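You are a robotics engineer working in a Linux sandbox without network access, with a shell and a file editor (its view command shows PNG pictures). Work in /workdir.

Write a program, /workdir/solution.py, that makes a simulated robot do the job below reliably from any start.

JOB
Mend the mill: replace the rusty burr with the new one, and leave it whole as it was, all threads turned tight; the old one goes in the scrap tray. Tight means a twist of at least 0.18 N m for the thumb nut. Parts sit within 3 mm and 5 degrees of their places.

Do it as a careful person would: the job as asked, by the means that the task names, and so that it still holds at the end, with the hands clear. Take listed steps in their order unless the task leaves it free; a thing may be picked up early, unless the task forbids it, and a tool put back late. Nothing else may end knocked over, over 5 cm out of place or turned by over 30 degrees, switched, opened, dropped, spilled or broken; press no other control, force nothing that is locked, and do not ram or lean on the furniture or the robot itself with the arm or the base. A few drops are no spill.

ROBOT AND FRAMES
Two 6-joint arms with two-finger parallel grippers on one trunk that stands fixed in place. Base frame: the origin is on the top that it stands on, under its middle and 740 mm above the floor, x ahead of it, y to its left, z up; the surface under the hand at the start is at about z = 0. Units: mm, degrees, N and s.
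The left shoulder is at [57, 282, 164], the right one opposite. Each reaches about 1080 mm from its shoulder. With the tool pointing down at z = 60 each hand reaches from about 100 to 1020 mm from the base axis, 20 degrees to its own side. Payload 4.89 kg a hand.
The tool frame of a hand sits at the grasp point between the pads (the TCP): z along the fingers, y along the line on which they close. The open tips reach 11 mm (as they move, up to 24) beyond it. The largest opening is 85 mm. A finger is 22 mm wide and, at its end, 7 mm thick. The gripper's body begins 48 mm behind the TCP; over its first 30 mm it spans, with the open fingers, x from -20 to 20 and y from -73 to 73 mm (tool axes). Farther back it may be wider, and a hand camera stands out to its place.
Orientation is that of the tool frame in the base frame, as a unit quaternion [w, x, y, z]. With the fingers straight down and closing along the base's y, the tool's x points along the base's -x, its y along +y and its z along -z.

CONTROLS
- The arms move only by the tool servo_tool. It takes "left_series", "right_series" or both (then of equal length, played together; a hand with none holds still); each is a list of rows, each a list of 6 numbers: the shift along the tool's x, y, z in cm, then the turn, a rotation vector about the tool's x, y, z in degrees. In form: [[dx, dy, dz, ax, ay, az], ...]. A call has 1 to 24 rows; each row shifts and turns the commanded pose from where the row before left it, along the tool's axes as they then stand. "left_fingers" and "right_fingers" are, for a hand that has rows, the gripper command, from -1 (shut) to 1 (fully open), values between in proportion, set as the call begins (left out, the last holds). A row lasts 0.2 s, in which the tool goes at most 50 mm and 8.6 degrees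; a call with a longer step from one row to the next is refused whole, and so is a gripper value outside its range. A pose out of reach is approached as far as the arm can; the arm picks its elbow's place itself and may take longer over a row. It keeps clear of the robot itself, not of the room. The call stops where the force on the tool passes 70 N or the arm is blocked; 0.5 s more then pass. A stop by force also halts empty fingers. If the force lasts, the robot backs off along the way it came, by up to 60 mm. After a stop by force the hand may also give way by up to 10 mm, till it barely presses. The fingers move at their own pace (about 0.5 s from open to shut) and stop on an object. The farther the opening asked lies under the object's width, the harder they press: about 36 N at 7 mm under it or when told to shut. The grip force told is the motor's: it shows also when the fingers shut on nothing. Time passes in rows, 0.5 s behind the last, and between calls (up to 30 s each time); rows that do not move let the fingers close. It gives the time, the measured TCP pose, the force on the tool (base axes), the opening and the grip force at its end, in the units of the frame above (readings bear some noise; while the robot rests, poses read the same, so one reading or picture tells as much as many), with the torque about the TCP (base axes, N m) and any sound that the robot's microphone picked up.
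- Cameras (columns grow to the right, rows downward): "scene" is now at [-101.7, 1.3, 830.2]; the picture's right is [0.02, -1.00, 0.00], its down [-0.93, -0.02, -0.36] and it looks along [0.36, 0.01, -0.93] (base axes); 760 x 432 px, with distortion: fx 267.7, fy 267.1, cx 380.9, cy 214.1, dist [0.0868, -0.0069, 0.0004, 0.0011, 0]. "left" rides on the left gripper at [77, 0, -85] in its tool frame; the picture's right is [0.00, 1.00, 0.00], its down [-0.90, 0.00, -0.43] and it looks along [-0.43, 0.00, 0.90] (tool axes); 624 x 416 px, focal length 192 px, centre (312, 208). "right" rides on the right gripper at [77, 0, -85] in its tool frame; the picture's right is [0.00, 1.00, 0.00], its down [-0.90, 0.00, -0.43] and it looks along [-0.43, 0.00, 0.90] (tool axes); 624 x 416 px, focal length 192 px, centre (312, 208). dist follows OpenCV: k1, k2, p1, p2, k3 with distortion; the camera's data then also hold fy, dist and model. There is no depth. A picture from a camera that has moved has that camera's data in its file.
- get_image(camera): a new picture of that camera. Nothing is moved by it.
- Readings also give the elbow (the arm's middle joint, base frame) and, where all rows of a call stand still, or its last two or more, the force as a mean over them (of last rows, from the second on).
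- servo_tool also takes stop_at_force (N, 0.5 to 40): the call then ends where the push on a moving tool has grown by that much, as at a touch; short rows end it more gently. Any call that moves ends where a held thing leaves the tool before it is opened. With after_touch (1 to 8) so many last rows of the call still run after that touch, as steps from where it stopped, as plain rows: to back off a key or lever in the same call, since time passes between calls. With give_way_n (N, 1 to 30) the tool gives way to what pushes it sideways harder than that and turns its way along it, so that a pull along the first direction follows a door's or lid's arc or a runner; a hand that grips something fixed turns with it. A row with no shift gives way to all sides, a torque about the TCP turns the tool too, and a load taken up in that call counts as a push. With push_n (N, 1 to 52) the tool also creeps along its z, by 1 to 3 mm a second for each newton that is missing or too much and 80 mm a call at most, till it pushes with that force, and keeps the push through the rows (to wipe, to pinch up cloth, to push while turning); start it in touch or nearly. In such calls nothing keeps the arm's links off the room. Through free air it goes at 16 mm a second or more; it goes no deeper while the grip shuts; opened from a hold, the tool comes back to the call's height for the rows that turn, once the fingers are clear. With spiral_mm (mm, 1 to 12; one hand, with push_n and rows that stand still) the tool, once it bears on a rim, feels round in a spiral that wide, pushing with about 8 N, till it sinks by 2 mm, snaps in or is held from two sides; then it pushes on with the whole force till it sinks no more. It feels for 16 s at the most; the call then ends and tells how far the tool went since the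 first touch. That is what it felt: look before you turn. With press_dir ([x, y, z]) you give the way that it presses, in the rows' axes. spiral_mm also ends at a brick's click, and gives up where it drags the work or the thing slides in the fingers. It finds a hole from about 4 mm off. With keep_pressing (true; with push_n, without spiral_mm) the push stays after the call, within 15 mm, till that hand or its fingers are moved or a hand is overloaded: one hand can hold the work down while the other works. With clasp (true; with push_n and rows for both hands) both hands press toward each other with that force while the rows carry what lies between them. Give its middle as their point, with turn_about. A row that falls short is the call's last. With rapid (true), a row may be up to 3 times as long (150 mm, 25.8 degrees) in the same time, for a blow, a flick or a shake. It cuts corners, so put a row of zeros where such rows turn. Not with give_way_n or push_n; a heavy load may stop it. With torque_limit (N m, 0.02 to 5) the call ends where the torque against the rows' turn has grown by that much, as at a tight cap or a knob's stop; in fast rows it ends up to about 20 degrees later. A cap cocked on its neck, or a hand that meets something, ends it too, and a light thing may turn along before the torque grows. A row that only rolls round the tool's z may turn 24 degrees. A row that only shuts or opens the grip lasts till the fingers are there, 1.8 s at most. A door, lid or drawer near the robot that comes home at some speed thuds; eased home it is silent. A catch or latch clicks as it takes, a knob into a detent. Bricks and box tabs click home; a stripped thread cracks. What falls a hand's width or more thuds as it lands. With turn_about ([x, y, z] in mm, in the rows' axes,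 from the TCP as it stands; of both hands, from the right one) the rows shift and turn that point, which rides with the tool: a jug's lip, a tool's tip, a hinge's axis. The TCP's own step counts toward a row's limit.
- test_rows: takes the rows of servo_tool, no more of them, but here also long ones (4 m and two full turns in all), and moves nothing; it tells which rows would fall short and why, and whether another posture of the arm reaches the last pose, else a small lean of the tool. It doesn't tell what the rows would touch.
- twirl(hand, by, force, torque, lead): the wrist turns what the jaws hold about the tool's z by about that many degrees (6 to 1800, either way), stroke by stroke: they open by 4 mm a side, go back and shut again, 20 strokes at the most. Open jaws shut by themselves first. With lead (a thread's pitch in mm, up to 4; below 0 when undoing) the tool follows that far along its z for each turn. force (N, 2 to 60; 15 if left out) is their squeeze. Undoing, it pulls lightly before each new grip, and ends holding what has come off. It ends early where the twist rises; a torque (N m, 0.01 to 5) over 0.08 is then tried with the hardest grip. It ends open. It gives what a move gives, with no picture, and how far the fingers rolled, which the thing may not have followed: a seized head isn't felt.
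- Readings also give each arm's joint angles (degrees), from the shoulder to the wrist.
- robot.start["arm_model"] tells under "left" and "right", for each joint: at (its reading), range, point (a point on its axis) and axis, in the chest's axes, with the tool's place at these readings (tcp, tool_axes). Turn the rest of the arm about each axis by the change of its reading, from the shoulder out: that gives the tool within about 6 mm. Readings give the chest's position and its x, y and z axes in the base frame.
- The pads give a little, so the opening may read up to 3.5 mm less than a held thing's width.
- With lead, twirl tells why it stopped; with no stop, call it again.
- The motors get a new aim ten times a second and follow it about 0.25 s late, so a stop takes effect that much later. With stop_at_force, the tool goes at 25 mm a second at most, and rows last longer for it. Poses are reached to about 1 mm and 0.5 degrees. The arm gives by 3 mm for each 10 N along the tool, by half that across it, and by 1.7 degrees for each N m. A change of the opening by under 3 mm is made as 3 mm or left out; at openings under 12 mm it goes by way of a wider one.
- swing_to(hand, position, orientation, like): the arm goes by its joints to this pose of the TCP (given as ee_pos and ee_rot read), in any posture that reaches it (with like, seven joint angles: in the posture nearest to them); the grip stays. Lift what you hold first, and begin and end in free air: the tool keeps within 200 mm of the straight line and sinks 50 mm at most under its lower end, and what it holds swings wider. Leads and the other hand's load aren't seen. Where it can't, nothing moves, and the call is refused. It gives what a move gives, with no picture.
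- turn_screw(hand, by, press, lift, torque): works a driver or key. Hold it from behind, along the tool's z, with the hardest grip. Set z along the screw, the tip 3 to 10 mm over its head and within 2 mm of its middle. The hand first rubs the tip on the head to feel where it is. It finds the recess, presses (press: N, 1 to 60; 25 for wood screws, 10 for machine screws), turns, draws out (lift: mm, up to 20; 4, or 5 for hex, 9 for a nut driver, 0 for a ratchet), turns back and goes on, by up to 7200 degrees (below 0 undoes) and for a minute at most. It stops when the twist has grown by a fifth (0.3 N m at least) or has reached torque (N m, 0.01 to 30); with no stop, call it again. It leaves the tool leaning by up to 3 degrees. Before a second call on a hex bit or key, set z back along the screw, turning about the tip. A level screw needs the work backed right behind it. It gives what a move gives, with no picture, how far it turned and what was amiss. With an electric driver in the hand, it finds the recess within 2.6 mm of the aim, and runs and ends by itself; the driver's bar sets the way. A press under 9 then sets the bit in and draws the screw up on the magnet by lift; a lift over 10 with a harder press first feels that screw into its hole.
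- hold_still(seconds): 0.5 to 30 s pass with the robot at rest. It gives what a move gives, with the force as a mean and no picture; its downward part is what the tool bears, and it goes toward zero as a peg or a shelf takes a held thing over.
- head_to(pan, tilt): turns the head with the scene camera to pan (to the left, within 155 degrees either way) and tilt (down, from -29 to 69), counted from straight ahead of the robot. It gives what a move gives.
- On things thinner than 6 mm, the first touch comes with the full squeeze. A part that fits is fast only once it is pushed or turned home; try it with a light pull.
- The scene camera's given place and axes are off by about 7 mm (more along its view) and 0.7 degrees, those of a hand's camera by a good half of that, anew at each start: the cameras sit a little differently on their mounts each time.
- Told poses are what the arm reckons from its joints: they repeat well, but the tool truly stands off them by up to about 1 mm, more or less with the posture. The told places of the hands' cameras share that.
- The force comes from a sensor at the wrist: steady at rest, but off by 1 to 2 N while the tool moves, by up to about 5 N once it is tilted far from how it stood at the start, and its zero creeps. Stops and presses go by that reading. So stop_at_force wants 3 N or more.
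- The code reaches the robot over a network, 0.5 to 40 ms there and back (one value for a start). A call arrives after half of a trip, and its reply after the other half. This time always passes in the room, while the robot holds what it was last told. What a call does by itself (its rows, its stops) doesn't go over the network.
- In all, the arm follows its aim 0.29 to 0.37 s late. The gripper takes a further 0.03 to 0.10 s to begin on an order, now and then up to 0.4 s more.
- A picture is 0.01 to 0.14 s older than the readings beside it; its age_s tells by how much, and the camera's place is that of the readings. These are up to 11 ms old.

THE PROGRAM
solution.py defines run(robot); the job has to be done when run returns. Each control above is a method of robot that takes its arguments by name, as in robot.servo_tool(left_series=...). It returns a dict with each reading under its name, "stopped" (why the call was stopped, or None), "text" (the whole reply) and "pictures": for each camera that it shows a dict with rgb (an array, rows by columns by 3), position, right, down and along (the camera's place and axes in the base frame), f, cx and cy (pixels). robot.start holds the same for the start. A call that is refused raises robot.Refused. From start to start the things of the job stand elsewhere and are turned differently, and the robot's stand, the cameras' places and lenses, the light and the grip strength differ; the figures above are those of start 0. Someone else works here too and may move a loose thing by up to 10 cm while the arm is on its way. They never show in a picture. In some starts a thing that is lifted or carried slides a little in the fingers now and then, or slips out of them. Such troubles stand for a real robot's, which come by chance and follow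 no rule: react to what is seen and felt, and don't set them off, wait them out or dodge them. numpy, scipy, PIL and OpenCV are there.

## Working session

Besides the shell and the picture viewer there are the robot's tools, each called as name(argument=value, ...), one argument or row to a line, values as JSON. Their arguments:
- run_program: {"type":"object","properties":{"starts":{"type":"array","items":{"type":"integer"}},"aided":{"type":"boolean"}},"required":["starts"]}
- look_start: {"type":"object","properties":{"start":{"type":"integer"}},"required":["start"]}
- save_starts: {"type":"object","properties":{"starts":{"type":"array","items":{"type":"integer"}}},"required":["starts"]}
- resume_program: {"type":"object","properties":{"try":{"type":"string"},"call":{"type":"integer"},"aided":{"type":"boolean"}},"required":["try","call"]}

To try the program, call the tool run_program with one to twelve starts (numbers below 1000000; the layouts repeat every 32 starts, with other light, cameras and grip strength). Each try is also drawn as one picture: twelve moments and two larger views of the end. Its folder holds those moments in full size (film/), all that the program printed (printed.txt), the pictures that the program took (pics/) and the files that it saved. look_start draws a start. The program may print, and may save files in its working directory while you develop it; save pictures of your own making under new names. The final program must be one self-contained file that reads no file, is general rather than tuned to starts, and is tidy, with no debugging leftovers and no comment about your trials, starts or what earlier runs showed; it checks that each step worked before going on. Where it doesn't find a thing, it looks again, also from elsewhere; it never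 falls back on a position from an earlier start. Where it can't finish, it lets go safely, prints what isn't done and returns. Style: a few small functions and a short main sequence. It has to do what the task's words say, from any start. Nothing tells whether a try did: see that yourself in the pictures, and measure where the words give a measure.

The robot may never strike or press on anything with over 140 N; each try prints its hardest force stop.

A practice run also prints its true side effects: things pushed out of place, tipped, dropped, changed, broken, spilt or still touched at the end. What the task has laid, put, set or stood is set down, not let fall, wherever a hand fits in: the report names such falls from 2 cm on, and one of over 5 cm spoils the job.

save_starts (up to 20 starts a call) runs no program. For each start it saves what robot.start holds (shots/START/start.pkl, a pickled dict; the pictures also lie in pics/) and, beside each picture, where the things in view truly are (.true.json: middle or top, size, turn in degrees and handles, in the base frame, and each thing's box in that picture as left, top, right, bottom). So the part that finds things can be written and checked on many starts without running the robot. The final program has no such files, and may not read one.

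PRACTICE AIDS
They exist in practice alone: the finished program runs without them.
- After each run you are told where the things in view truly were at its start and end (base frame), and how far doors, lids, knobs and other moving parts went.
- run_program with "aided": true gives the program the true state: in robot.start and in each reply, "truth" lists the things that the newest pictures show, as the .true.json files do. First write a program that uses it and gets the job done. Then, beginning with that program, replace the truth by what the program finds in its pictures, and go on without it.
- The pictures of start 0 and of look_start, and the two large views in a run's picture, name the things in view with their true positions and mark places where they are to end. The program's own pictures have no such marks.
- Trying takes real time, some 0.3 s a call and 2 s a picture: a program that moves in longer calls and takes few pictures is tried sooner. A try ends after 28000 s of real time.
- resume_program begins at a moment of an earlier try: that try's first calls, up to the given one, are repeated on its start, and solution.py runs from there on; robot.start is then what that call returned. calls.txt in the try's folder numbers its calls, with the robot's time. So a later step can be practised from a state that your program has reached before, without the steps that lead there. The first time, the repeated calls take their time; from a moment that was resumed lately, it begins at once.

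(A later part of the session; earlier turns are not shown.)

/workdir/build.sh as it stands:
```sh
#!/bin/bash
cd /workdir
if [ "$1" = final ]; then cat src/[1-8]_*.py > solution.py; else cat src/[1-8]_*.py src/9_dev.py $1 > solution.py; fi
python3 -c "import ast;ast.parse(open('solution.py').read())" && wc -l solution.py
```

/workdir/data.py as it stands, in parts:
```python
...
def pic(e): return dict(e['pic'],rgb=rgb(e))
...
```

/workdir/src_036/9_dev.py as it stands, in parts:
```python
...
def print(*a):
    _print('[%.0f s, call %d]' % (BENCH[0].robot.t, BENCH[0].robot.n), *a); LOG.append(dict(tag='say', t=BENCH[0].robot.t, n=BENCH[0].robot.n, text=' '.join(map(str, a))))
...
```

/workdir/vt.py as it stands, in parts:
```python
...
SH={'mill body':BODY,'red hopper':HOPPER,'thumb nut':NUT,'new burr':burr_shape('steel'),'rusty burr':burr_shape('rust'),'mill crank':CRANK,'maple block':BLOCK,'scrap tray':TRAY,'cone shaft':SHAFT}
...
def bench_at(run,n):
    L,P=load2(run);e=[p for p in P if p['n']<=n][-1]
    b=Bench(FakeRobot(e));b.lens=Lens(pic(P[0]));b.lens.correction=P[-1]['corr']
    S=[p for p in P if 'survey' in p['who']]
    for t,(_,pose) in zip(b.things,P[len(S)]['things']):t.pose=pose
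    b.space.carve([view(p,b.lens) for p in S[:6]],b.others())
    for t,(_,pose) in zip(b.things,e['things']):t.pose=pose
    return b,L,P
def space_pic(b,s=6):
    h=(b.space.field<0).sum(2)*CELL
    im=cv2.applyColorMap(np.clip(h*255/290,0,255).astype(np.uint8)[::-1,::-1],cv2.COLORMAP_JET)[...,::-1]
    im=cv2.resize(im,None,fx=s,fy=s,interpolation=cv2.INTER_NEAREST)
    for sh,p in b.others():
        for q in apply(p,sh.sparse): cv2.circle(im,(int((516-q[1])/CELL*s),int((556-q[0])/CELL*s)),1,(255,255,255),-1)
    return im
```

View /workdir/runs/037_start117/film.png

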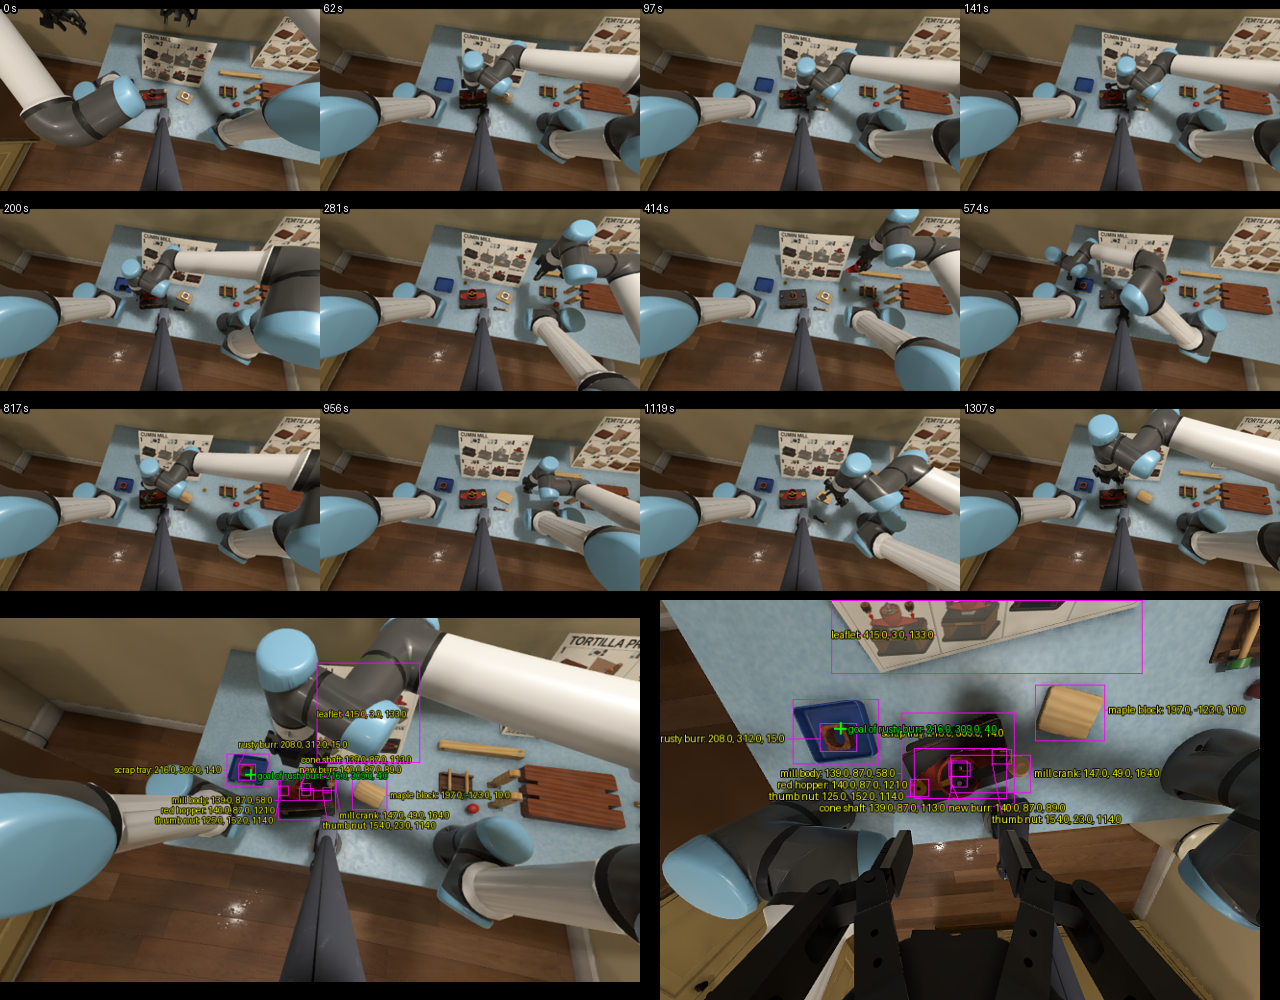

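```bash
cd /workdir && cp solution.py final_036.py; grep -n get_image runs/037_start117/calls.txt | head -n 50 | tr '\n' ';'; ls runs/037_start117/film; ls runs/037_start117/pics | grep png | tr '\n' ' '; cat show.py sy.py cv.py
```

```text
6:6 10.0 s get_image;8:8 13.3 s get_image;10:10 20.3 s get_image;12:12 24.4 s get_image;14:14 28.1 s get_image;16:16 32.2 s get_image;20:20 57.4 s get_image;24:24 63.5 s get_image;34:34 78.0 s get_image;37:37 82.3 s get_image;41:41 88.2 s get_image;85:85 182.3 s get_image;88:88 188.4 s get_image;92:92 194.7 s get_image;135:135 288.5 s get_image;138:138 294.0 s get_image;142:142 300.7 s get_image;158:158 328.8 s get_image;161:161 334.7 s get_image;165:165 342.0 s get_image;168:168 347.6 s get_image;173:173 355.9 s get_image;177:177 362.8 s get_image;182:182 400.8 s get_image;186:186 407.0 s get_image;196:196 421.7 s get_image;201:201 429.6 s get_image;205:205 435.7 s get_image;212:212 448.5 s get_image;217:217 455.8 s get_image;224:224 469.1 s get_image;228:228 475.7 s get_image;235:235 488.0 s get_image;238:238 494.5 s get_image;241:241 498.1 s get_image;248:248 514.9 s get_image;255:255 538.9 s get_image;258:258 542.3 s get_image;274:274 575.6 s get_image;284:284 590.2 s get_image;287:287 595.6 s get_image;290:290 601.1 s get_image;292:292 607.2 s get_image;294:294 611.8 s get_image;296:296 616.2 s get_image;301:301 651.4 s get_image;305:305 658.0 s get_image;312:312 670.3 s get_image;315:315 676.3 s get_image;321:321 684.6 s get_image;00_0s.png
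01_62s.png
02_97s.png
03_141s.png
04_200s.png
05_281s.png
06_414s.png
07_574s.png
08_817s.png
09_956s.png
10_1119s.png
11_1307s.png
000_left.png 000_right.png 000_scene.png 007_right.png 010_right.png 013_right.png 015_right.png 018_right.png 020_right.png 025_right.png 030_right.png 043_right.png 046_right.png 051_right.png 107_right.png 111_right.png 115_right.png 165_right.png 168_right.png 173_right.png 190_right.png 194_right.png 198_right.png 201_right.png 207_right.png 211_right.png 217_right.png 221_right.png 232_right.png 237_right.png 241_right.png 249_right.png 254_right.png 262_right.png 266_right.png 273_right.png 277_right.png 280_right.png 287_right.png 295_right.png 298_right.png 316_right.png 326_right.png 329_right.png 332_right.png 335_right.png 337_right.png 339_right.png 345_right.png 349_right.png 356_right.png 359_right.png 366_right.png 372_right.png 376_right.png 383_right.png 388_right.png 391_right.png 394_right.png 397_right.png 402_right.png 409_right.png 413_right.png 418_right.png 421_right.png 424_right.png 430_right.png 434_right.png 438_right.png 443_right.png 490_right.png 494_right.png 498_right.png 504_right.png 548_right.png 553_right.png 555_right.png 565_right.png 567_right.png 571_right.png 576_right.png 578_right.png 581_right.png 585_right.png 587_right.png 589_right.png 595_right.png 599_right.png 611_right.png 613_right.png 615_right.png 618_right.png 620_right.png 622_right.png 627_right.png 631_right.png 636_right.png 655_right.png 658_right.png import pickle,sys,numpy as np
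exec(open('/workdir/src/1_geometry.py').read())
np.set_printoptions(suppress=True,precision=1,linewidth=200)
L=pickle.load(open(sys.argv[1]+'/log.pkl','rb'));a,b=float(sys.argv[2]),float(sys.argv[3]);kinds=sys.argv[4] if len(sys.argv)>4 else 'move fit say test pic'
k=0
for e in L:
    k+=e['tag']=='pic'
    if not a<=e['t']<=b or e['tag'] not in kinds:continue
    if e['tag']=='move':print(e['n'],'%.1f'%e['t'],e['who'].replace('move<','').replace('play<','')[:26],e['p'],'y%.0f l%.0f'%(e['yaw'],e['lean']),'F',np.array(e['F']),'M%.2f w%.1f'%(e['M'][2],e['w']),*[x.replace('(right hand)','')[:110].split('; the commanded')[0] for x in e['ex']])
    elif e['tag']=='fit':print(e['n'],'   fit',e['who'].replace('best_fit<','')[:24],e['name'],'%.2f'%e['score'],e['pose'][:3,3],'y%.1f t%.0f'%(heading(e['pose']),tilt(e['pose'])),'d',offset(e['start'],e['pose'])[[0,1,2,5]])
    elif e['tag']=='pic':print(e['n'],'  pic',k)
    else:print(e['n'],e['tag'],e['text'][:170])
import pickle,sys,numpy as np
exec(open('/workdir/src/1_geometry.py').read())
for a in sys.argv[1:]:
    r,a,b=a.split(':');a,b=int(a),int(b);print('==',r)
    L=pickle.load(open('runs/'+r+'/log.pkl','rb'));P=[];tests=0
    for e in L:
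        if e['tag']=='pic':P.append(e)
        if not a<=e['n']<=b:continue
        if e['tag']=='test':tests+=1;continue
        if tests:print('    ',tests,'refused');tests=0
        if e['tag']=='fit':
            moved=e['who'].startswith('track<look_around') and abs(offset(e['start'],e['pose'])).max()>3
            if moved or e['who'].startswith(('track<approach','track<set_down','fit_lying')):
                nm={'crank':'mill crank','hopper':'red hopper','mill':'mill body','block':'maple block'}.get(e['name'],e['name'])
                T=[t for p in P[-3:] if moved or p is P[-1] or 'lying' in e['who'] for t in p['truth'] or [] if t['name']==nm and 'centre' in t]
                t=min(T,key=lambda t:norm(t['centre']-e['pose'][:3,3])) if T else None
                print(e['n'],e['who'][:14],e['name'],'%.2f'%e['score'],e['pose'][:3,3].round(),'t%d'%round(tilt(e['pose'])),'true',t and (np.int32(t['centre']),t['tilt']))
        if e['tag']=='say':print(e['n'],e['text'][:80])
from vt import *
from PIL import Image
r=sys.argv[1];L,P=load2('runs/'+r);lens=Lens(pic(P[0]));lens.correction=P[-1]['corr'];row=[]
for n in map(int,sys.argv[3:]):
    p=[p for p in P if p['n']==n][0];f=[e for e in L if e['tag']=='fit' and e['n']>=n and e['name']==sys.argv[2] and 'look_around' not in e['who']][0]
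    sh=SH[{'crank':'mill crank','hopper':'red hopper'}.get(f['name'],f['name'])];v=view(p,lens);c=v.project(apply(f['pose'],sh.middle[None]))[0].astype(int)
    c=np.clip(c,90,v.size-90);row.append(draw(v,[(sh,f['pose'])],(c[0]-90,c[1]-90,c[0]+90,c[1]+90),2))
Image.fromarray(np.hstack(row)).save('pics/n1.png')
```

```bash
cd /workdir && ./build.sh
```

```text
1486 solution.py
```

run_program(
  starts=[117,85,149,181],
  aided=true,
)

```text
start 117: the program ran to its end; ended at 861 s after 435 calls; force stops 0; side effects: none; picture: runs/038_start117/film.png
truly, at the start (base frame, mm): mill body middle [140.0, 88.0, 58.0], turned -77.0 degrees; new burr middle [197.0, -124.0, 31.0], turned -109.0 degrees; cone shaft middle [140.0, 88.0, 113.0], turned -77.0 degrees; red hopper middle [140.0, 88.0, 121.0], turned -77.0 degrees; mill crank middle [148.0, 50.0, 164.0], turned -77.0 degrees; thumb nut middle [125.0, 152.0, 114.0], turned -77.0 degrees; thumb nut middle [155.0, 24.0, 114.0], turned -77.0 degrees; rusty burr middle [140.0, 88.0, 89.0], turned -77.0 degrees; scrap tray top [216.0, 309.0, 4.0], turned -90.0 degrees; leaflet middle [387.0, -12.0, 133.0], turned -91.0 degrees; scrap tray middle [216.0, 309.0, 14.0], turned -90.0 degrees
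truly, at the end (base frame, mm): mill body middle [139.0, 88.0, 58.0], turned -77.0 degrees; new burr middle [139.0, 88.0, 89.0], turned 14.0 degrees; cone shaft middle [139.0, 87.0, 113.0], turned -76.0 degrees; red hopper middle [139.0, 88.0, 121.0], turned -77.0 degrees; mill crank middle [149.0, 50.0, 164.0], turned -76.0 degrees; thumb nut middle [124.0, 152.0, 114.0], turned -112.0 degrees; thumb nut middle [154.0, 24.0, 114.0], turned -79.0 degrees; rusty burr middle [209.0, 312.0, 15.0], turned 0.0 degrees; scrap tray top [216.0, 309.0, 4.0], turned -90.0 degrees; maple block middle [197.0, -123.0, 10.0], turned -109.0 degrees; scrap tray middle [216.0, 309.0, 14.0], turned -90.0 degrees; leaflet middle [439.0, -9.0, 133.0], turned -79.0 degrees
[857 s, call 434] The mill is mended.

start 85: the program ran to its end; ended at 1135 s after 625 calls; force stops 0; side effects: none; picture: runs/038_start85/film.png
truly, at the start (base frame, mm): mill body middle [140.0, 88.0, 58.0], turned -77.0 degrees; new burr middle [197.0, -124.0, 31.0], turned -109.0 degrees; cone shaft middle [140.0, 88.0, 113.0], turned -77.0 degrees; red hopper middle [140.0, 88.0, 121.0], turned -77.0 degrees; mill crank middle [148.0, 50.0, 164.0], turned -77.0 degrees; thumb nut middle [125.0, 152.0, 114.0], turned -77.0 degrees; thumb nut middle [155.0, 24.0, 114.0], turned -77.0 degrees; rusty burr middle [140.0, 88.0, 89.0], turned -77.0 degrees; scrap tray top [216.0, 309.0, 4.0], turned -90.0 degrees; leaflet middle [387.0, -12.0, 133.0], turned -91.0 degrees; scrap tray middle [216.0, 309.0, 14.0], turned -90.0 degrees
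truly, at the end (base frame, mm): mill body middle [139.0, 88.0, 58.0], turned -77.0 degrees; new burr middle [139.0, 88.0, 89.0], turned 11.0 degrees; cone shaft middle [139.0, 88.0, 113.0], turned -76.0 degrees; red hopper middle [139.0, 88.0, 121.0], turned -77.0 degrees; mill crank middle [148.0, 50.0, 163.0], turned -76.0 degrees; thumb nut middle [124.0, 152.0, 114.0], turned -136.0 degrees; thumb nut middle [153.0, 23.0, 114.0], turned -123.0 degrees; rusty burr middle [207.0, 309.0, 15.0], turned 0.0 degrees; scrap tray top [215.0, 309.0, 4.0], turned -90.0 degrees; maple block middle [197.0, -123.0, 10.0], turned -109.0 degrees; leaflet middle [429.0, -4.0, 133.0], turned -81.0 degrees; scrap tray middle [215.0, 309.0, 14.0], turned -90.0 degrees
[75 s, call 29] Trying again: the crank slipped out of the fingers.
[419 s, call 198] Trying again: the thumb nut slipped out of the fingers.
[538 s, call 296] Trying again: the thumb nut slipped out of the fingers.
[1131 s, call 624] The mill is mended.

start 149: the program ran to its end; ended at 722 s after 471 calls; force stops 0; side effects: none; picture: runs/038_start149/film.png
truly, at the start (base frame, mm): mill body middle [140.0, 88.0, 58.0], turned -77.0 degrees; new burr middle [197.0, -124.0, 31.0], turned -109.0 degrees; cone shaft middle [140.0, 88.0, 113.0], turned -77.0 degrees; red hopper middle [140.0, 88.0, 121.0], turned -77.0 degrees; mill crank middle [148.0, 50.0, 164.0], turned -77.0 degrees; thumb nut middle [125.0, 152.0, 114.0], turned -77.0 degrees; thumb nut middle [155.0, 24.0, 114.0], turned -77.0 degrees; rusty burr middle [140.0, 88.0, 89.0], turned -77.0 degrees; scrap tray top [216.0, 309.0, 4.0], turned -90.0 degrees; leaflet middle [387.0, -12.0, 133.0], turned -91.0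 degrees
truly, at the end (base frame, mm): mill body middle [139.0, 88.0, 58.0], turned -77.0 degrees; new burr middle [197.0, -124.0, 31.0], turned -109.0 degrees; cone shaft middle [139.0, 88.0, 113.0], turned -77.0 degrees; red hopper middle [226.0, -213.0, 30.0], turned 31.0 degrees; mill crank middle [106.0, -107.0, 18.0], turned -90.0 degrees; thumb nut middle [240.0, 180.0, 10.0], turned -163.0 degrees; thumb nut middle [271.0, -253.0, 10.0], turned -105.0 degrees; rusty burr middle [139.0, 88.0, 89.0], turned -77.0 degrees; scrap tray top [216.0, 309.0, 4.0], turned -90.0 degrees; maple block middle [197.0, -124.0, 10.0], turned -109.0 degrees; hinge pin middle [282.0, -387.0, 21.0], turned -90.0 degrees; pin rest middle [285.0, -415.0, 11.0], turned -90.0 degrees; hinge pin middle [282.0, -443.0, 21.0], turned -90.0 degrees; red knob middle [197.0, -460.0, 18.0], turned 90.0 degrees; leaflet middle [402.0, 5.0, 133.0], turned -88.0 degrees; tall upright middle [225.0, -535.0, 55.0], turned -90.0 degrees
[323 s, call 150] Trying again: the hand did not get to the place for the hopper.
[560 s, call 294] Trying again: the fingers met something on their way to the hopper.
[714 s, call 468] Stopped: the hopper lies where the hand cannot grip it. Not done: taking off the hopper, putting the rusty burr in the scrap tray, fitting the new burr, fitting the hopper, tightening a thumb nut, tightening a thumb nut, turning the shaft back, fitting the crank, leaving the tray in its place.

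start 181: the program ran to its end; ended at 932 s after 448 calls; force stops 0; side effects: none; picture: runs/038_start181/film.png
truly, at the start (base frame, mm): mill body middle [140.0, 88.0, 58.0], turned -77.0 degrees; new burr middle [197.0, -124.0, 31.0], turned -109.0 degrees; cone shaft middle [140.0, 88.0, 113.0], turned -77.0 degrees; red hopper middle [140.0, 88.0, 121.0], turned -77.0 degrees; mill crank middle [148.0, 50.0, 164.0], turned -77.0 degrees; thumb nut middle [125.0, 152.0, 114.0], turned -77.0 degrees; thumb nut middle [155.0, 24.0, 114.0], turned -77.0 degrees; rusty burr middle [140.0, 88.0, 89.0], turned -77.0 degrees; scrap tray top [216.0, 309.0, 4.0], turned -90.0 degrees; leaflet middle [387.0, -12.0, 133.0], turned -91.0 degrees; scrap tray middle [216.0, 309.0, 14.0], turned -90.0 degrees
truly, at the end (base frame, mm): mill body middle [139.0, 88.0, 58.0], turned -77.0 degrees; new burr middle [139.0, 87.0, 89.0], turned 13.0 degrees; cone shaft middle [139.0, 87.0, 113.0], turned -78.0 degrees; red hopper middle [139.0, 87.0, 121.0], turned -78.0 degrees; mill crank middle [147.0, 49.0, 164.0], turned -78.0 degrees; thumb nut middle [124.0, 152.0, 114.0], turned -119.0 degrees; thumb nut middle [153.0, 23.0, 114.0], turned -80.0 degrees; rusty burr middle [209.0, 311.0, 15.0], turned 0.0 degrees; scrap tray top [216.0, 309.0, 4.0], turned -90.0 degrees; leaflet middle [387.0, -12.0, 133.0], turned -91.0 degrees; maple block middle [197.0, -124.0, 10.0], turned -109.0 degrees; scrap tray middle [216.0, 309.0, 14.0], turned -90.0 degrees
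[172 s, call 75] Trying again: the thumb nut slipped out of the fingers.
[395 s, call 176] Trying again: the hopper slipped out of the fingers.
[928 s, call 447] The mill is mended.
```

```bash
cd /workdir && cat tr.py; for s in 117 85 149 181; do echo == $s; python3 tr.py runs/038_start$s leaflet 2>&1 | tail -n 12; done; cat vt.py
```

```text
import pickle,sys,numpy as np
r,name=sys.argv[1],sys.argv[2]
L=pickle.load(open('runs/'+r+'/log.pkl','rb'));last=None;ln=0
for e in L:
    if e['tag']=='pic':
        for t in e['truth'] or []:
            if t['name']==name and 'centre' in t:
                c=np.r_[t['centre'],t['yaw']]
                if last is None or abs(c-last).max()>1.5:print('call',ln,'->',e['n'],'t %.0f'%e['t'],c,t['tilt']);last=c
                ln=e['n']
== 117
Traceback (most recent call last):
  File "/workdir/tr.py", line 3, in <module>
    L=pickle.load(open('runs/'+r+'/log.pkl','rb'));last=None;ln=0
                  ~~~~^^^^^^^^^^^^^^^^^^^^^^^^^^^
FileNotFoundError: [Errno 2] No such file or directory: 'runs/runs/038_start117/log.pkl'
== 85
Traceback (most recent call last):
  File "/workdir/tr.py", line 3, in <module>
    L=pickle.load(open('runs/'+r+'/log.pkl','rb'));last=None;ln=0
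                  ~~~~^^^^^^^^^^^^^^^^^^^^^^^^^^^
FileNotFoundError: [Errno 2] No such file or directory: 'runs/runs/038_start85/log.pkl'
== 149
Traceback (most recent call last):
  File "/workdir/tr.py", line 3, in <module>
    L=pickle.load(open('runs/'+r+'/log.pkl','rb'));last=None;ln=0
                  ~~~~^^^^^^^^^^^^^^^^^^^^^^^^^^^
FileNotFoundError: [Errno 2] No such file or directory: 'runs/runs/038_start149/log.pkl'
== 181
Traceback (most recent call last):
  File "/workdir/tr.py", line 3, in <module>
    L=pickle.load(open('runs/'+r+'/log.pkl','rb'));last=None;ln=0
                  ~~~~^^^^^^^^^^^^^^^^^^^^^^^^^^^
FileNotFoundError: [Errno 2] No such file or directory: 'runs/runs/038_start181/log.pkl'
import pickle,glob,time,sys
exec(''.join(open(f).read() for f in sorted(glob.glob('/workdir/src/[1-8]_*.py'))))
from data import load,load2,pic,rgb,true,sheet
SH={'mill body':BODY,'red hopper':HOPPER,'thumb nut':NUT,'new burr':burr_shape('steel'),'rusty burr':burr_shape('rust'),'mill crank':CRANK,'maple block':BLOCK,'scrap tray':TRAY,'cone shaft':SHAFT}
CEN={'cone shaft':(0,0,112.5),'mill body':(0,0,57.5),'red hopper':(0,0,21),'thumb nut':(0,0,10),'new burr':(0,0,11),'rusty burr':(0,0,11),'mill crank':(37.5,0,18),'maple block':(0,0,10),'scrap tray':(0,0,14)}
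def tpose(t):
    R=frame(yaw=t['yaw'])@turn(y=t['tilt'] if t['name']=='mill crank' and t['tilt']<6 else 0)
    P=frame(t['centre'])@R@frame(-np.array(CEN[t['name']],float))
    if t['tilt']==0:P[2,3]=t['foot_top_z'][0]
    if t['name']=='cone shaft':P[2,3]=0
    return P
def view(e,lens): return View(pic(e),lens,frame(e['p'],rotation=e['R']),e['w'])
def draw(v,items,crop=(162,40,462,340),s=3,gain=1.5):
    l,t,r,b=crop
    im=cv2.resize((255*(v.rgb[t:b,l:r]/255)**(1/gain)).astype(np.uint8),None,fx=s,fy=s,interpolation=cv2.INTER_CUBIC)
    for i,(sh,P) in enumerate(items):
        for p in v.outline(sh,P,items[:i]+items[i+1:])[2]:
            q=(p-[l,t]+.5)*s-.5
            if 0<=q[0]<im.shape[1]-1 and 0<=q[1]<im.shape[0]-1: cv2.circle(im,(int(q[0]*16),int(q[1]*16)),12,(0,255,0),-1,cv2.LINE_AA,4)
    return im
np.set_printoptions(suppress=True,linewidth=200)
class FakeRobot:
    def __init__(s,e): s.start={'right_ee_pos':e['p'],'right_ee_rot':np.roll(Rotation.from_matrix(e['R']).as_quat(),1),'right_width':e['w'],'right_force':[0,0,0]}
    def test_rows(s,**k): return {'text':'every row'}
def bench_at(run,n):
    L,P=load2(run);e=[p for p in P if p['n']<=n][-1]
    b=Bench(FakeRobot(e));b.lens=Lens(pic(P[0]));b.lens.correction=P[-1]['corr']
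    S=[p for p in P if 'survey' in p['who']]
    for t,(_,pose) in zip(b.things,P[len(S)]['things']):t.pose=pose
    b.space.carve([view(p,b.lens) for p in S[:6]],b.others())
    for t,(_,pose) in zip(b.things,e['things']):t.pose=pose
    return b,L,P
def space_pic(b,s=6):
    h=(b.space.field<0).sum(2)*CELL
    im=cv2.applyColorMap(np.clip(h*255/290,0,255).astype(np.uint8)[::-1,::-1],cv2.COLORMAP_JET)[...,::-1]
    im=cv2.resize(im,None,fx=s,fy=s,interpolation=cv2.INTER_NEAREST)
    for sh,p in b.others():
        for q in apply(p,sh.sparse): cv2.circle(im,(int((516-q[1])/CELL*s),int((556-q[0])/CELL*s)),1,(255,255,255),-1)
    return im
```

```bash
cd /workdir && python3 show.py runs/038_start149 0 345 "move say test" | grep -v "regrip\|unscrew" | cut -c1-200 | head -n 110
```

```text
1 1.6 make_room [289.8  35.6 391.2] y0 l0 F [1.1 0.6 0.5] M0.00 w85.2
2 3.7 make_room [ 329.7 -169.9  299.9] y0 l0 F [0.4 1.1 0. ] M0.02 w85.2
3 5.2 make_room [ 329.8 -169.6  300. ] y0 l0 F [ 0.4  1.3 -0.1] M0.01 w85.2
4 8.1 make_room [ 329.7 -169.6  299.9] y0 l0 F [0.4 1.3 0. ] M0.02 w85.2
5 10.4 survey [239.3  61.  340. ] y0 l0 F [ 0.2 -0.1  0.3] M0.00 w85.2
7 13.7 survey [ 330.4 -170.5  300.4] y0 l0 F [ 0.1  0.6 -0.3] M0.01 w85.2
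9 20.5 survey [140.4  91.4 239.8] y20 l0 F [0.9 0.2 0.3] M0.01 w85.2
11 24.4 survey [141.   91.6 214.2] y120 l0 F [-0.3  0.6  0.3] M0.01 w85.2
13 28.1 survey [140.3  90.8 240.4] y200 l0 F [ 0.9  0.2 -0.3] M-0.02 w85.2
15 32.3 survey [140.4  90.7 214.8] y102 l0 F [0.5 0.7 0.5] M0.03 w85.2
17 60.5 arrive [140.6  90.6 232.9] y103 l0 F [-0.1  0.6 -0.1] M0.01 w85.2
18 62.3 arrive [140.2  83.9 233.1] y103 l0 F [0.5 1.2 0.6] M0.02 w42.0
19 63.4 arrive [140.7  84.1 233.5] y103 l3 F [0.4 0.9 0.3] M0.02 w42.0
21 65.7 take [139.2  85.1 210.2] y103 l3 F [1.  0.9 0.9] M0.02 w42.0
22 68.2 take [138.9  87.2 172.3] y103 l3 F [1.1 0.5 1.1] M0.04 w42.0
23 69.5 grip<take [139.1  87.4 172.5] y103 l3 F [1.8 1.  1.7] M0.03 w23.1
25 72.1 lift_off [138.9  87.3 194.8] y103 l3 F [ 0.6  0.3 -0.9] M0.00 w23.1
28 75.1 arrive [138.6  87.1 204.7] y103 l3 F [ 0.8  0.5 -1.4] M0.01 w23.1
29 76.8 arrive [105.1 -67.8 205.5] y90 l0 F [ 0.5  1.3 -0.9] M0.00 w23.1
30 79.1 arrive [105.2 -68.7  43.7] y90 l0 F [ 0.5  1.2 -0.3] M0.01 w23.1
31 81.2 set_down [105.6 -67.9  24.4] y90 l0 F [0.5 1.  1.1] M0.02 w23.1 stopped in row 7 : the force on the tool changed by as much as was asked
32 82.5 grip<release [105.6 -67.9  24.4] y90 l0 F [0.4 1.  0.4] M0.02 w42.4
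33 84.2 release [105.5 -68.   69.5] y90 l0 F [ 1.2  0.6 -0.5] M0.01 w42.8
35 86.7 arrive [105.2 -67.8 193.2] y90 l0 F [ 0.5  0.7 -0.8] M0.00 w42.8
36 88.2 arrive [154.   25.3 192.9] y103 l0 F [ 0.6  0.4 -0.4] M0.01 w42.4
38 90.4 take [154.3  24.3 171.1] y103 l0 F [0.8 0.9 0.6] M0.02 w42.4
39 92.9 take [154.3  24.5 132.8] y103 l0 F [0.8 0.2 0.8] M0.02 w42.4
40 94.2 grip<take [154.1  24.4 132.9] y103 l0 F [-0.5 -0.5  1.2] M0.01 w26.0
75 173.3 lift_off [154.4  24.4 157.4] y205 l0 F [ 0.5  0.4 -0.1] M-0.02 w25.2
78 178.9 arrive [ 271.2 -254.6  156.8] y60 l0 F [0.8 1.1 0.2] M0.03 w25.2
79 180.8 arrive [ 270.4 -254.1   45.5] y60 l0 F [0.9 1.2 0.7] M0.02 w25.2
80 182.7 set_down [ 270.7 -254.2   28.7] y60 l0 F [1.4 0.7 1.1] M0.03 w25.2 stopped in row 7 : the force on the tool changed by as much as was asked
81 184.0 grip<release [ 270.7 -254.2   28.6] y60 l0 F [1.3 0.6 0.9] M0.03 w42.0
82 185.5 release [ 271.  -254.    73.6] y60 l0 F [ 0.5  0.7 -0.4] M0.00 w42.0
84 187.9 arrive [ 271.7 -254.   202.7] y60 l0 F [0.1 0.6 0. ] M0.00 w42.0
85 191.0 arrive [123.5 153.5 202.2] y103 l0 F [1.  0.3 0. ] M0.01 w42.0
86 192.1 arrive [123.7 153.3 193. ] y103 l0 F [0.9 1.  1. ] M0.04 w42.0
88 194.2 take [124.  152.4 170.6] y103 l0 F [1.3 1.  1.7] M0.02 w42.0
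89 196.7 take [123.7 152.6 132.4] y103 l0 F [ 0.6  1.1 -0.1] M0.03 w42.0
90 198.0 grip<take [124.6 152.7 133. ] y103 l0 F [3.2 0.8 2. ] M0.00 w26.0
125 278.4 lift_off [124.4 152.7 156.5] y205 l0 F [ 0.4  0.8 -0.8] M-0.02 w25.2
128 281.1 arrive [124.2 152.9 217.4] y205 l0 F [ 0.7  0.3 -0.7] M0.00 w25.2
129 286.6 arrive [234.3 179.6 217.1] y8 l0 F [ 0.7  0.2 -0.4] M0.01 w25.2
130 287.7 arrive [239.6 180.7 216.7] y0 l0 F [ 0.3  0.8 -0.2] M0.00 w25.2
131 290.0 arrive [239.3 179.8  45.8] y0 l0 F [ 0.9  0.4 -0.1] M0.03 w25.2
132 291.9 set_down [239.4 179.8  28.3] y0 l0 F [0.4 0.8 1.4] M0.02 w25.2 stopped in row 7 : the force on the tool changed by as much as was asked
133 293.2 grip<release [239.4 179.8  28.3] y0 l0 F [0.5 0.9 0.7] M0.02 w42.0
134 294.8 release [239.1 179.5  73.8] y0 l0 F [ 0.5  0.8 -0.4] M-0.01 w42.0
136 297.1 arrive [239.1 179.6 197.8] y0 l0 F [ 0.7  1.  -0.5] M0.00 w42.0
137 300.7 arrive [139.4  88.7 198.1] y103 l0 F [0.5 0.8 0.5] M0.00 w78.0
139 302.8 take [138.5  88.6 176. ] y103 l0 F [0.8 0.6 1. ] M0.01 w78.0
140 305.3 take [138.6  88.7 137.6] y103 l0 F [0.4 0.9 0.5] M0.03 w78.0
141 307.3 grip<take [138.6  88.7 137.8] y103 l0 F [0.9 0.8 0.7] M0.03 w60.1
143 311.8 lift_off [138.3  88.9 208.3] y103 l0 F [ 0.8  0.2 -2.2] M-0.02 w60.1
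146 315.2 arrive [138.5  88.5 248.2] y103 l0 F [ 1.4  0.6 -2.4] M0.00 w60.1
147 318.1 arrive [ 249.5 -270.1  247.7] y60 l0 F [ 0.9  0.7 -1.5] M0.01 w60.1
148 319.6 arrive [ 344.5 -270.3  247.9] y60 l0 F [ 0.4  0.5 -1.6] M0.01 w60.1
149 322.1 arrive [ 347.3 -269.2   65.8] y60 l0 F [ 2.   3.6 26.2] M-0.03 w60.1
150 323.2 arrive [ 347.4 -269.3   65.8] y60 l0 F [ 1.7  9.2 55.4] M0.03 w60.1
150 say Trying again: the hand did not get to the place for the hopper.
151 324.2 back_off [ 347.7 -269.1   66. ] y60 l0 F [0.7 1.6 3.6] M0.00 w59.5 stopped in row 2 : the force on the tool changed by as much as was asked
152 325.5 grip<release [ 348.1 -268.9   65.7] y60 l1 F [0.2 0.7 4.1] M0.01 w78.0
153 327.2 release [ 346.8 -269.3  109.9] y60 l0 F [0.7 0.6 0. ] M-0.02 w78.0
154 328.7 arrive [ 347.7 -269.3  198.9] y60 l0 F [ 0.5  0.7 -0.6] M0.00 w78.0
155 330.0 grip<find_loose [ 347.7 -269.3  198.9] y60 l0 F [ 0.5  1.  -0.7] M-0.01 w84.8
156 331.6 arrive [ 347.6 -269.2  279.4] y60 l0 F [ 0.9  0.4 -0.1] M-0.01 w85.2
157 335.3 arrive [ 348.8 -268.3  279.1] y-50 l0 F [0.5 0.5 0.4] M0.00 w85.2
159 339.5 arrive [ 349.3 -268.   279.4] y65 l0 F [1.2 0.4 0.6] M0.01 w85.2
160 341.0 arrive [ 349.  -268.1  220. ] y65 l0 F [0.8 0.5 0.9] M0.02 w84.8
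162 343.1 arrive [ 349.  -268.1  269.6] y65 l0 F [ 0.9  0.4 -0.5] M-0.02 w85.2
```

```bash
cd /workdir && for s in 117 85 149 181; do echo == $s; python3 tr.py 038_start$s leaflet 2>&1 | tail -n 12; done; python3 - <<'E'
from vt import *
from PIL import Image
ims=[]
for s in (117,149):
    b,L,P=bench_at(f'runs/038_start{s}',145)
    ims.append(space_pic(b,5))
    if s==149:
        print([t for t in P[1]['truth'] if t['name'] not in SH])
Image.fromarray(np.hstack(ims)).save('pics/n1.png')
S=[p for p in P if 'survey' in p['who']]
Image.fromarray(np.vstack([np.hstack([pic(S[i])['rgb'] for i in (0,1)]),np.hstack([pic(p)['rgb'] for p in P if p['n'] in (158,161)])])).save('pics/n2.png')
E
```

```text
== 117
call 0 -> 6 t 10 [387. -12. 133. -91.] 0
call 142 -> 158 t 333 [439.  -9. 133. -79.] 0
== 85
call 0 -> 6 t 10 [387. -12. 133. -91.] 0
call 368 -> 384 t 695 [429.  -4. 133. -81.] 0
== 149
call 0 -> 6 t 10 [387. -12. 133. -91.] 0
call 142 -> 158 t 335 [399.  -3. 133. -88.] 0
call 165 -> 305 t 577 [401.   1. 133. -88.] 0
call 313 -> 377 t 714 [402.   5. 133. -88.] 0
== 181
call 0 -> 6 t 10 [387. -12. 133. -91.] 0
[{'name': 'leaflet', 'centre': [387.0, -12.0, 133.0], 'size': [420.0, 193.0, 265.0], 'yaw': -91.0, 'tilt': 0, 'foot_top_z': [0.0, 265.0]}, {'name': 'hinge pin', 'centre': [282.0, -387.0, 21.0], 'size': [22.0, 22.0, 99.0], 'yaw': -90.0, 'tilt': 90, 'foot_top_z': [10.0, 32.0]}, {'name': 'pin rest', 'centre': [285.0, -415.0, 11.0], 'size': [110.0, 75.0, 22.0], 'yaw': -90.0, 'tilt': 0, 'foot_top_z': [0.0, 22.0]}, {'name': 'hinge pin', 'centre': [282.0, -443.0, 21.0], 'size': [22.0, 22.0, 99.0], 'yaw': -90.0, 'tilt': 90, 'foot_top_z': [10.0, 32.0]}, {'name': 'red knob', 'centre': [197.0, -460.0, 18.0], 'size': [34.0, 34.0, 36.0], 'yaw': 90.0, 'tilt': 0, 'foot_top_z': [0.0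, 36.0]}, {'name': 'press lever', 'centre': [425.0, -491.0, 19.0], 'size': [281.0, 30.0, 38.0], 'yaw': -90.0, 'tilt': 0, 'foot_top_z': [0.0, 38.0]}]
```

View /workdir/pics/n1.png

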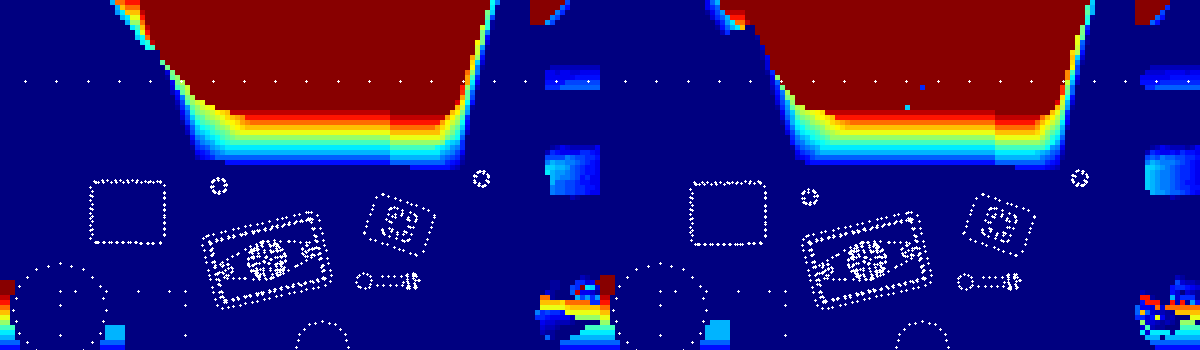

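View /workdir/pics/n2.png

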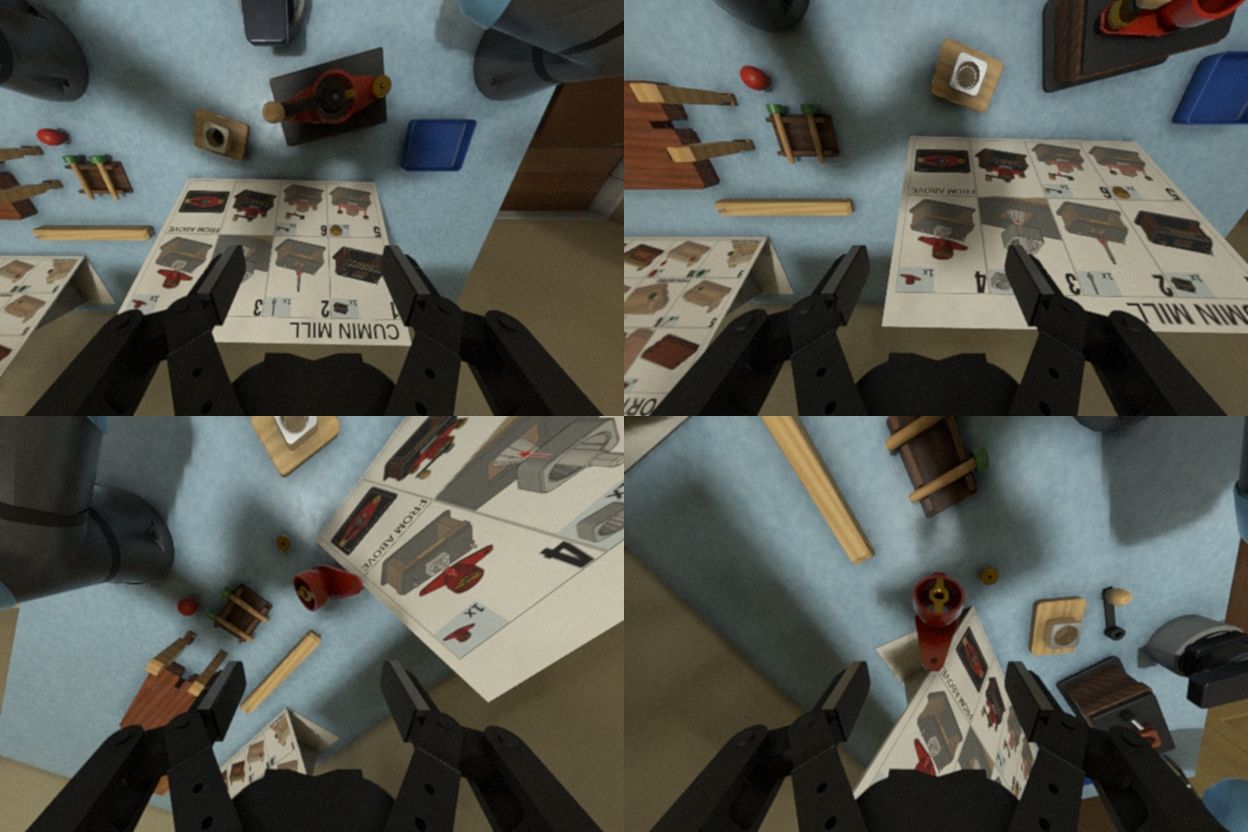

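```bash
cd /workdir && python3 show.py runs/038_start117 300 334 "move say test" | cut -c1-150; echo; python3 show.py runs/038_start85 660 696 "move say test" | cut -c1-150; cat pk.py ck.py data.py
```

```text
139 301.9 take [139.7  88.5 176.7] y103 l0 F [-0.5  0.1  0.4] M0.01 w78.0
140 304.4 take [139.8  88.8 138.1] y103 l0 F [-0.9  0.3  0.1] M0.01 w78.0
141 306.4 grip<take [139.7  88.7 138.4] y103 l0 F [-1.1 -0.5  0.9] M-0.03 w59.8
143 310.8 lift_off [139.5  88.3 208.2] y103 l0 F [-0.9 -0.2 -2.3] M-0.02 w59.8
146 314.3 arrive [139.4  88.4 258.8] y103 l0 F [-0.2 -0.2 -2.6] M-0.02 w59.8
147 317.2 arrive [ 248.5 -270.1  257.1] y60 l1 F [-0.7  0.2 -2.1] M-0.02 w59.5
148 318.7 arrive [ 343.1 -271.3  257.3] y60 l0 F [-0.6  0.6 -1.8] M0.00 w59.5
149 321.4 arrive [ 342.6 -269.2   55.9] y60 l0 F [-0.5  0.3  0.2] M0.01 w59.1
150 322.4 set_down [ 342.7 -269.5   55. ] y60 l0 F [-0.5 -0.6 -2.1] M-0.01 w59.1 stopped in row 3 : the force on the tool changed by as much as was as
151 323.7 grip<release [ 343.4 -269.1   55.1] y60 l0 F [-0.4 -0.1 -0.4] M-0.01 w78.8
152 325.2 release [ 343.5 -269.2  100.2] y60 l0 F [-0.7 -0.1 -0.2] M-0.02 w78.8
154 327.3 arrive [ 343.4 -269.3  167.1] y60 l0 F [-0.8 -0.2 -0.9] M-0.02 w78.8
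155 328.8 arrive [ 249.7 -269.1  166.5] y60 l0 F [ 0.5 -0.4 -0.2] M0.00 w78.8
156 331.5 arrive [146.3  58.1 165.1] y103 l1 F [-0.5 -0.5 -0.4] M-0.02 w64.8
157 333.0 arrive [146.4  57.9 165.9] y103 l20 F [-0.5  0.1 -0.5] M-0.02 w64.8

363 662.0 arrive [137.7  88.8 197.7] y103 l0 F [ 0.8 -1.   0. ] M0.00 w78.3
365 664.4 take [138.7  88.7 176.3] y103 l0 F [ 0.8 -1.2  0.2] M0.00 w78.3
366 666.8 take [138.7  88.6 138.8] y103 l0 F [ 0.5 -1.   0.4] M0.04 w78.3
367 668.0 grip<take [138.6  88.5 138.9] y103 l0 F [ 0.2 -1.6  1. ] M-0.02 w60.0
369 672.8 lift_off [138.7  88.4 208.4] y103 l0 F [ 0.7 -1.3 -2.3] M-0.01 w60.0
372 676.1 arrive [138.6  89.1 268.6] y103 l0 F [ 0.3 -0.8 -1.8] M-0.01 w60.0
373 679.0 arrive [ 251.2 -270.1  268.7] y60 l0 F [ 0.5 -0.8 -2. ] M-0.02 w60.0
374 680.4 arrive [ 346.3 -269.4  268.4] y60 l0 F [ 0.1 -0.7 -1.7] M0.01 w60.0
375 683.0 arrive [ 345.7 -269.7   56. ] y60 l0 F [ 0.2 -0.5  0. ] M0.04 w58.8
376 684.1 set_down [ 345.3 -269.7   53.6] y60 l0 F [ 0.6 -0.7 -1.9] M-0.02 w58.8 stopped in row 3 : the force on the tool changed by as much as was as
377 685.3 grip<release [ 345.5 -269.7   54.7] y60 l0 F [ 0.6 -0.8  0. ] M-0.01 w78.3
378 686.9 release [ 345.4 -269.7   99.9] y60 l0 F [ 0.6 -0.7  0.2] M0.00 w78.3
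380 689.4 arrive [ 344.8 -269.6  165.9] y60 l0 F [ 0.6 -1.   0. ] M-0.02 w78.3
381 690.8 arrive [ 250.2 -269.8  165.5] y60 l0 F [ 0.7 -0.9  0.1] M-0.01 w78.3
382 693.4 arrive [146.2  59.  165.5] y102 l0 F [ 0.3 -0.9  0. ] M0.01 w64.5
383 694.8 arrive [146.3  58.3 166.4] y103 l20 F [ 1.1 -0.4 -1. ] M0.09 w64.5
from vt import *
runs={}
for r in sorted(glob.glob('runs/02[357]_start*')):runs[int(r.split('start')[1])]=r
def gaps(b,part,tool):
    B=b.moving_balls(tool[None],part.opening)[0]
    k=np.min([sh.distance(apply(inv(p),B[:,:3])) for sh,p in b.others(part)],0)-B[:,3];s=b.space.distance(B[:,:3])-B[:,3]
    return '%d/%d(%d)'%(k.min(),s.min(),s.argmin())
for n in sorted(runs)[int(sys.argv[1])::2]:
    L,P=load2(runs[n]);S=[p for p in P if 'survey' in p['who']]
    b,_,_=bench_at(runs[n],P[len(S)]['n']);out=[]
    for part in (b.crank,*b.nuts,b.hopper):
        part.mounted=True;g=plan_grasp(b,part).pose;part.mounted=False;part.held=inv(g);b.hand.load=part;b.hand.aim=lifted(part.pose@g,30)
        sp=plan_spot(b,part,np.eye(4),g);out.append('%s (%d,%d) %s'%(part.name[-3:],*(sp@g)[:2,3],gaps(b,part,sp@g)));part.pose=sp;b.hand.load=None
    print(n,*out,flush=True)
from vt import *
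for r in sys.argv[1:]:
    L=pickle.load(open(r+'/log.pkl','rb'));out=[]
    for i,e in enumerate(L):
        if e['tag']=='fit' and 'fit_crank' in e['who'] and 'track' not in e['who']:
            pc=[x for x in L[:i] if x['tag']=='pic'][-1]
            if not pc['truth']:out.append('%.1f'%tilt(e['pose']));continue
            t=true(pc,'mill crank')[0];m=true(pc,'mill body')[0];mill=pc['things'][0][1]
            out.append('%.1f/%d(y%.1f/%d)'%(tilt(e['pose']),t['tilt'],heading(e['pose'])-heading(mill),t['yaw']-m['yaw']))
    print(r[-7:],*out)
import pickle,glob,numpy as np,cv2
def load(d):
    L=[e for e in pickle.load(open(d+'/log.pkl','rb')) if 'pic' in e]
    fs=sorted(f for f in glob.glob(d+'/pics/*_right.png') if not f.endswith('/000_right.png'))
    if 'rgb' not in L[0]['pic']:
        assert len(fs)==len(L),(d,len(fs),len(L))
        for e,f in zip(L,fs): e['file']=f
    return L
def rgb(e):
    return e['pic']['rgb'] if 'rgb' in e['pic'] else cv2.imread(e['file'])[...,::-1].copy()
def pic(e): return dict(e['pic'],rgb=rgb(e))
def true(e,name): return [t for t in e['truth'] if t['name']==name and 'centre' in t]
def sheet(ims,cols,out,scale=1):
    ims=[cv2.resize(i,None,fx=scale,fy=scale,interpolation=cv2.INTER_CUBIC) if scale!=1 else i for i in ims]
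    h=max(i.shape[0] for i in ims);w=max(i.shape[1] for i in ims)
    M=np.zeros((h*((len(ims)+cols-1)//cols),w*cols,3),np.uint8)
    for k,i in enumerate(ims):M[k//cols*h:k//cols*h+i.shape[0],k%cols*w:k%cols*w+i.shape[1]]=i
    cv2.imwrite(out,M[...,::-1])
def load2(d):
    L=pickle.load(open(d+'/log.pkl','rb'));P=[e for e in L if e['tag']=='pic']
    fs=sorted(f for f in glob.glob(d+'/pics/*_right.png') if not f.endswith('/000_right.png'))
    assert len(fs)==len(P),(len(fs),len(P))
    for e,f in zip(P,fs): e['file']=f
    return L,P
```

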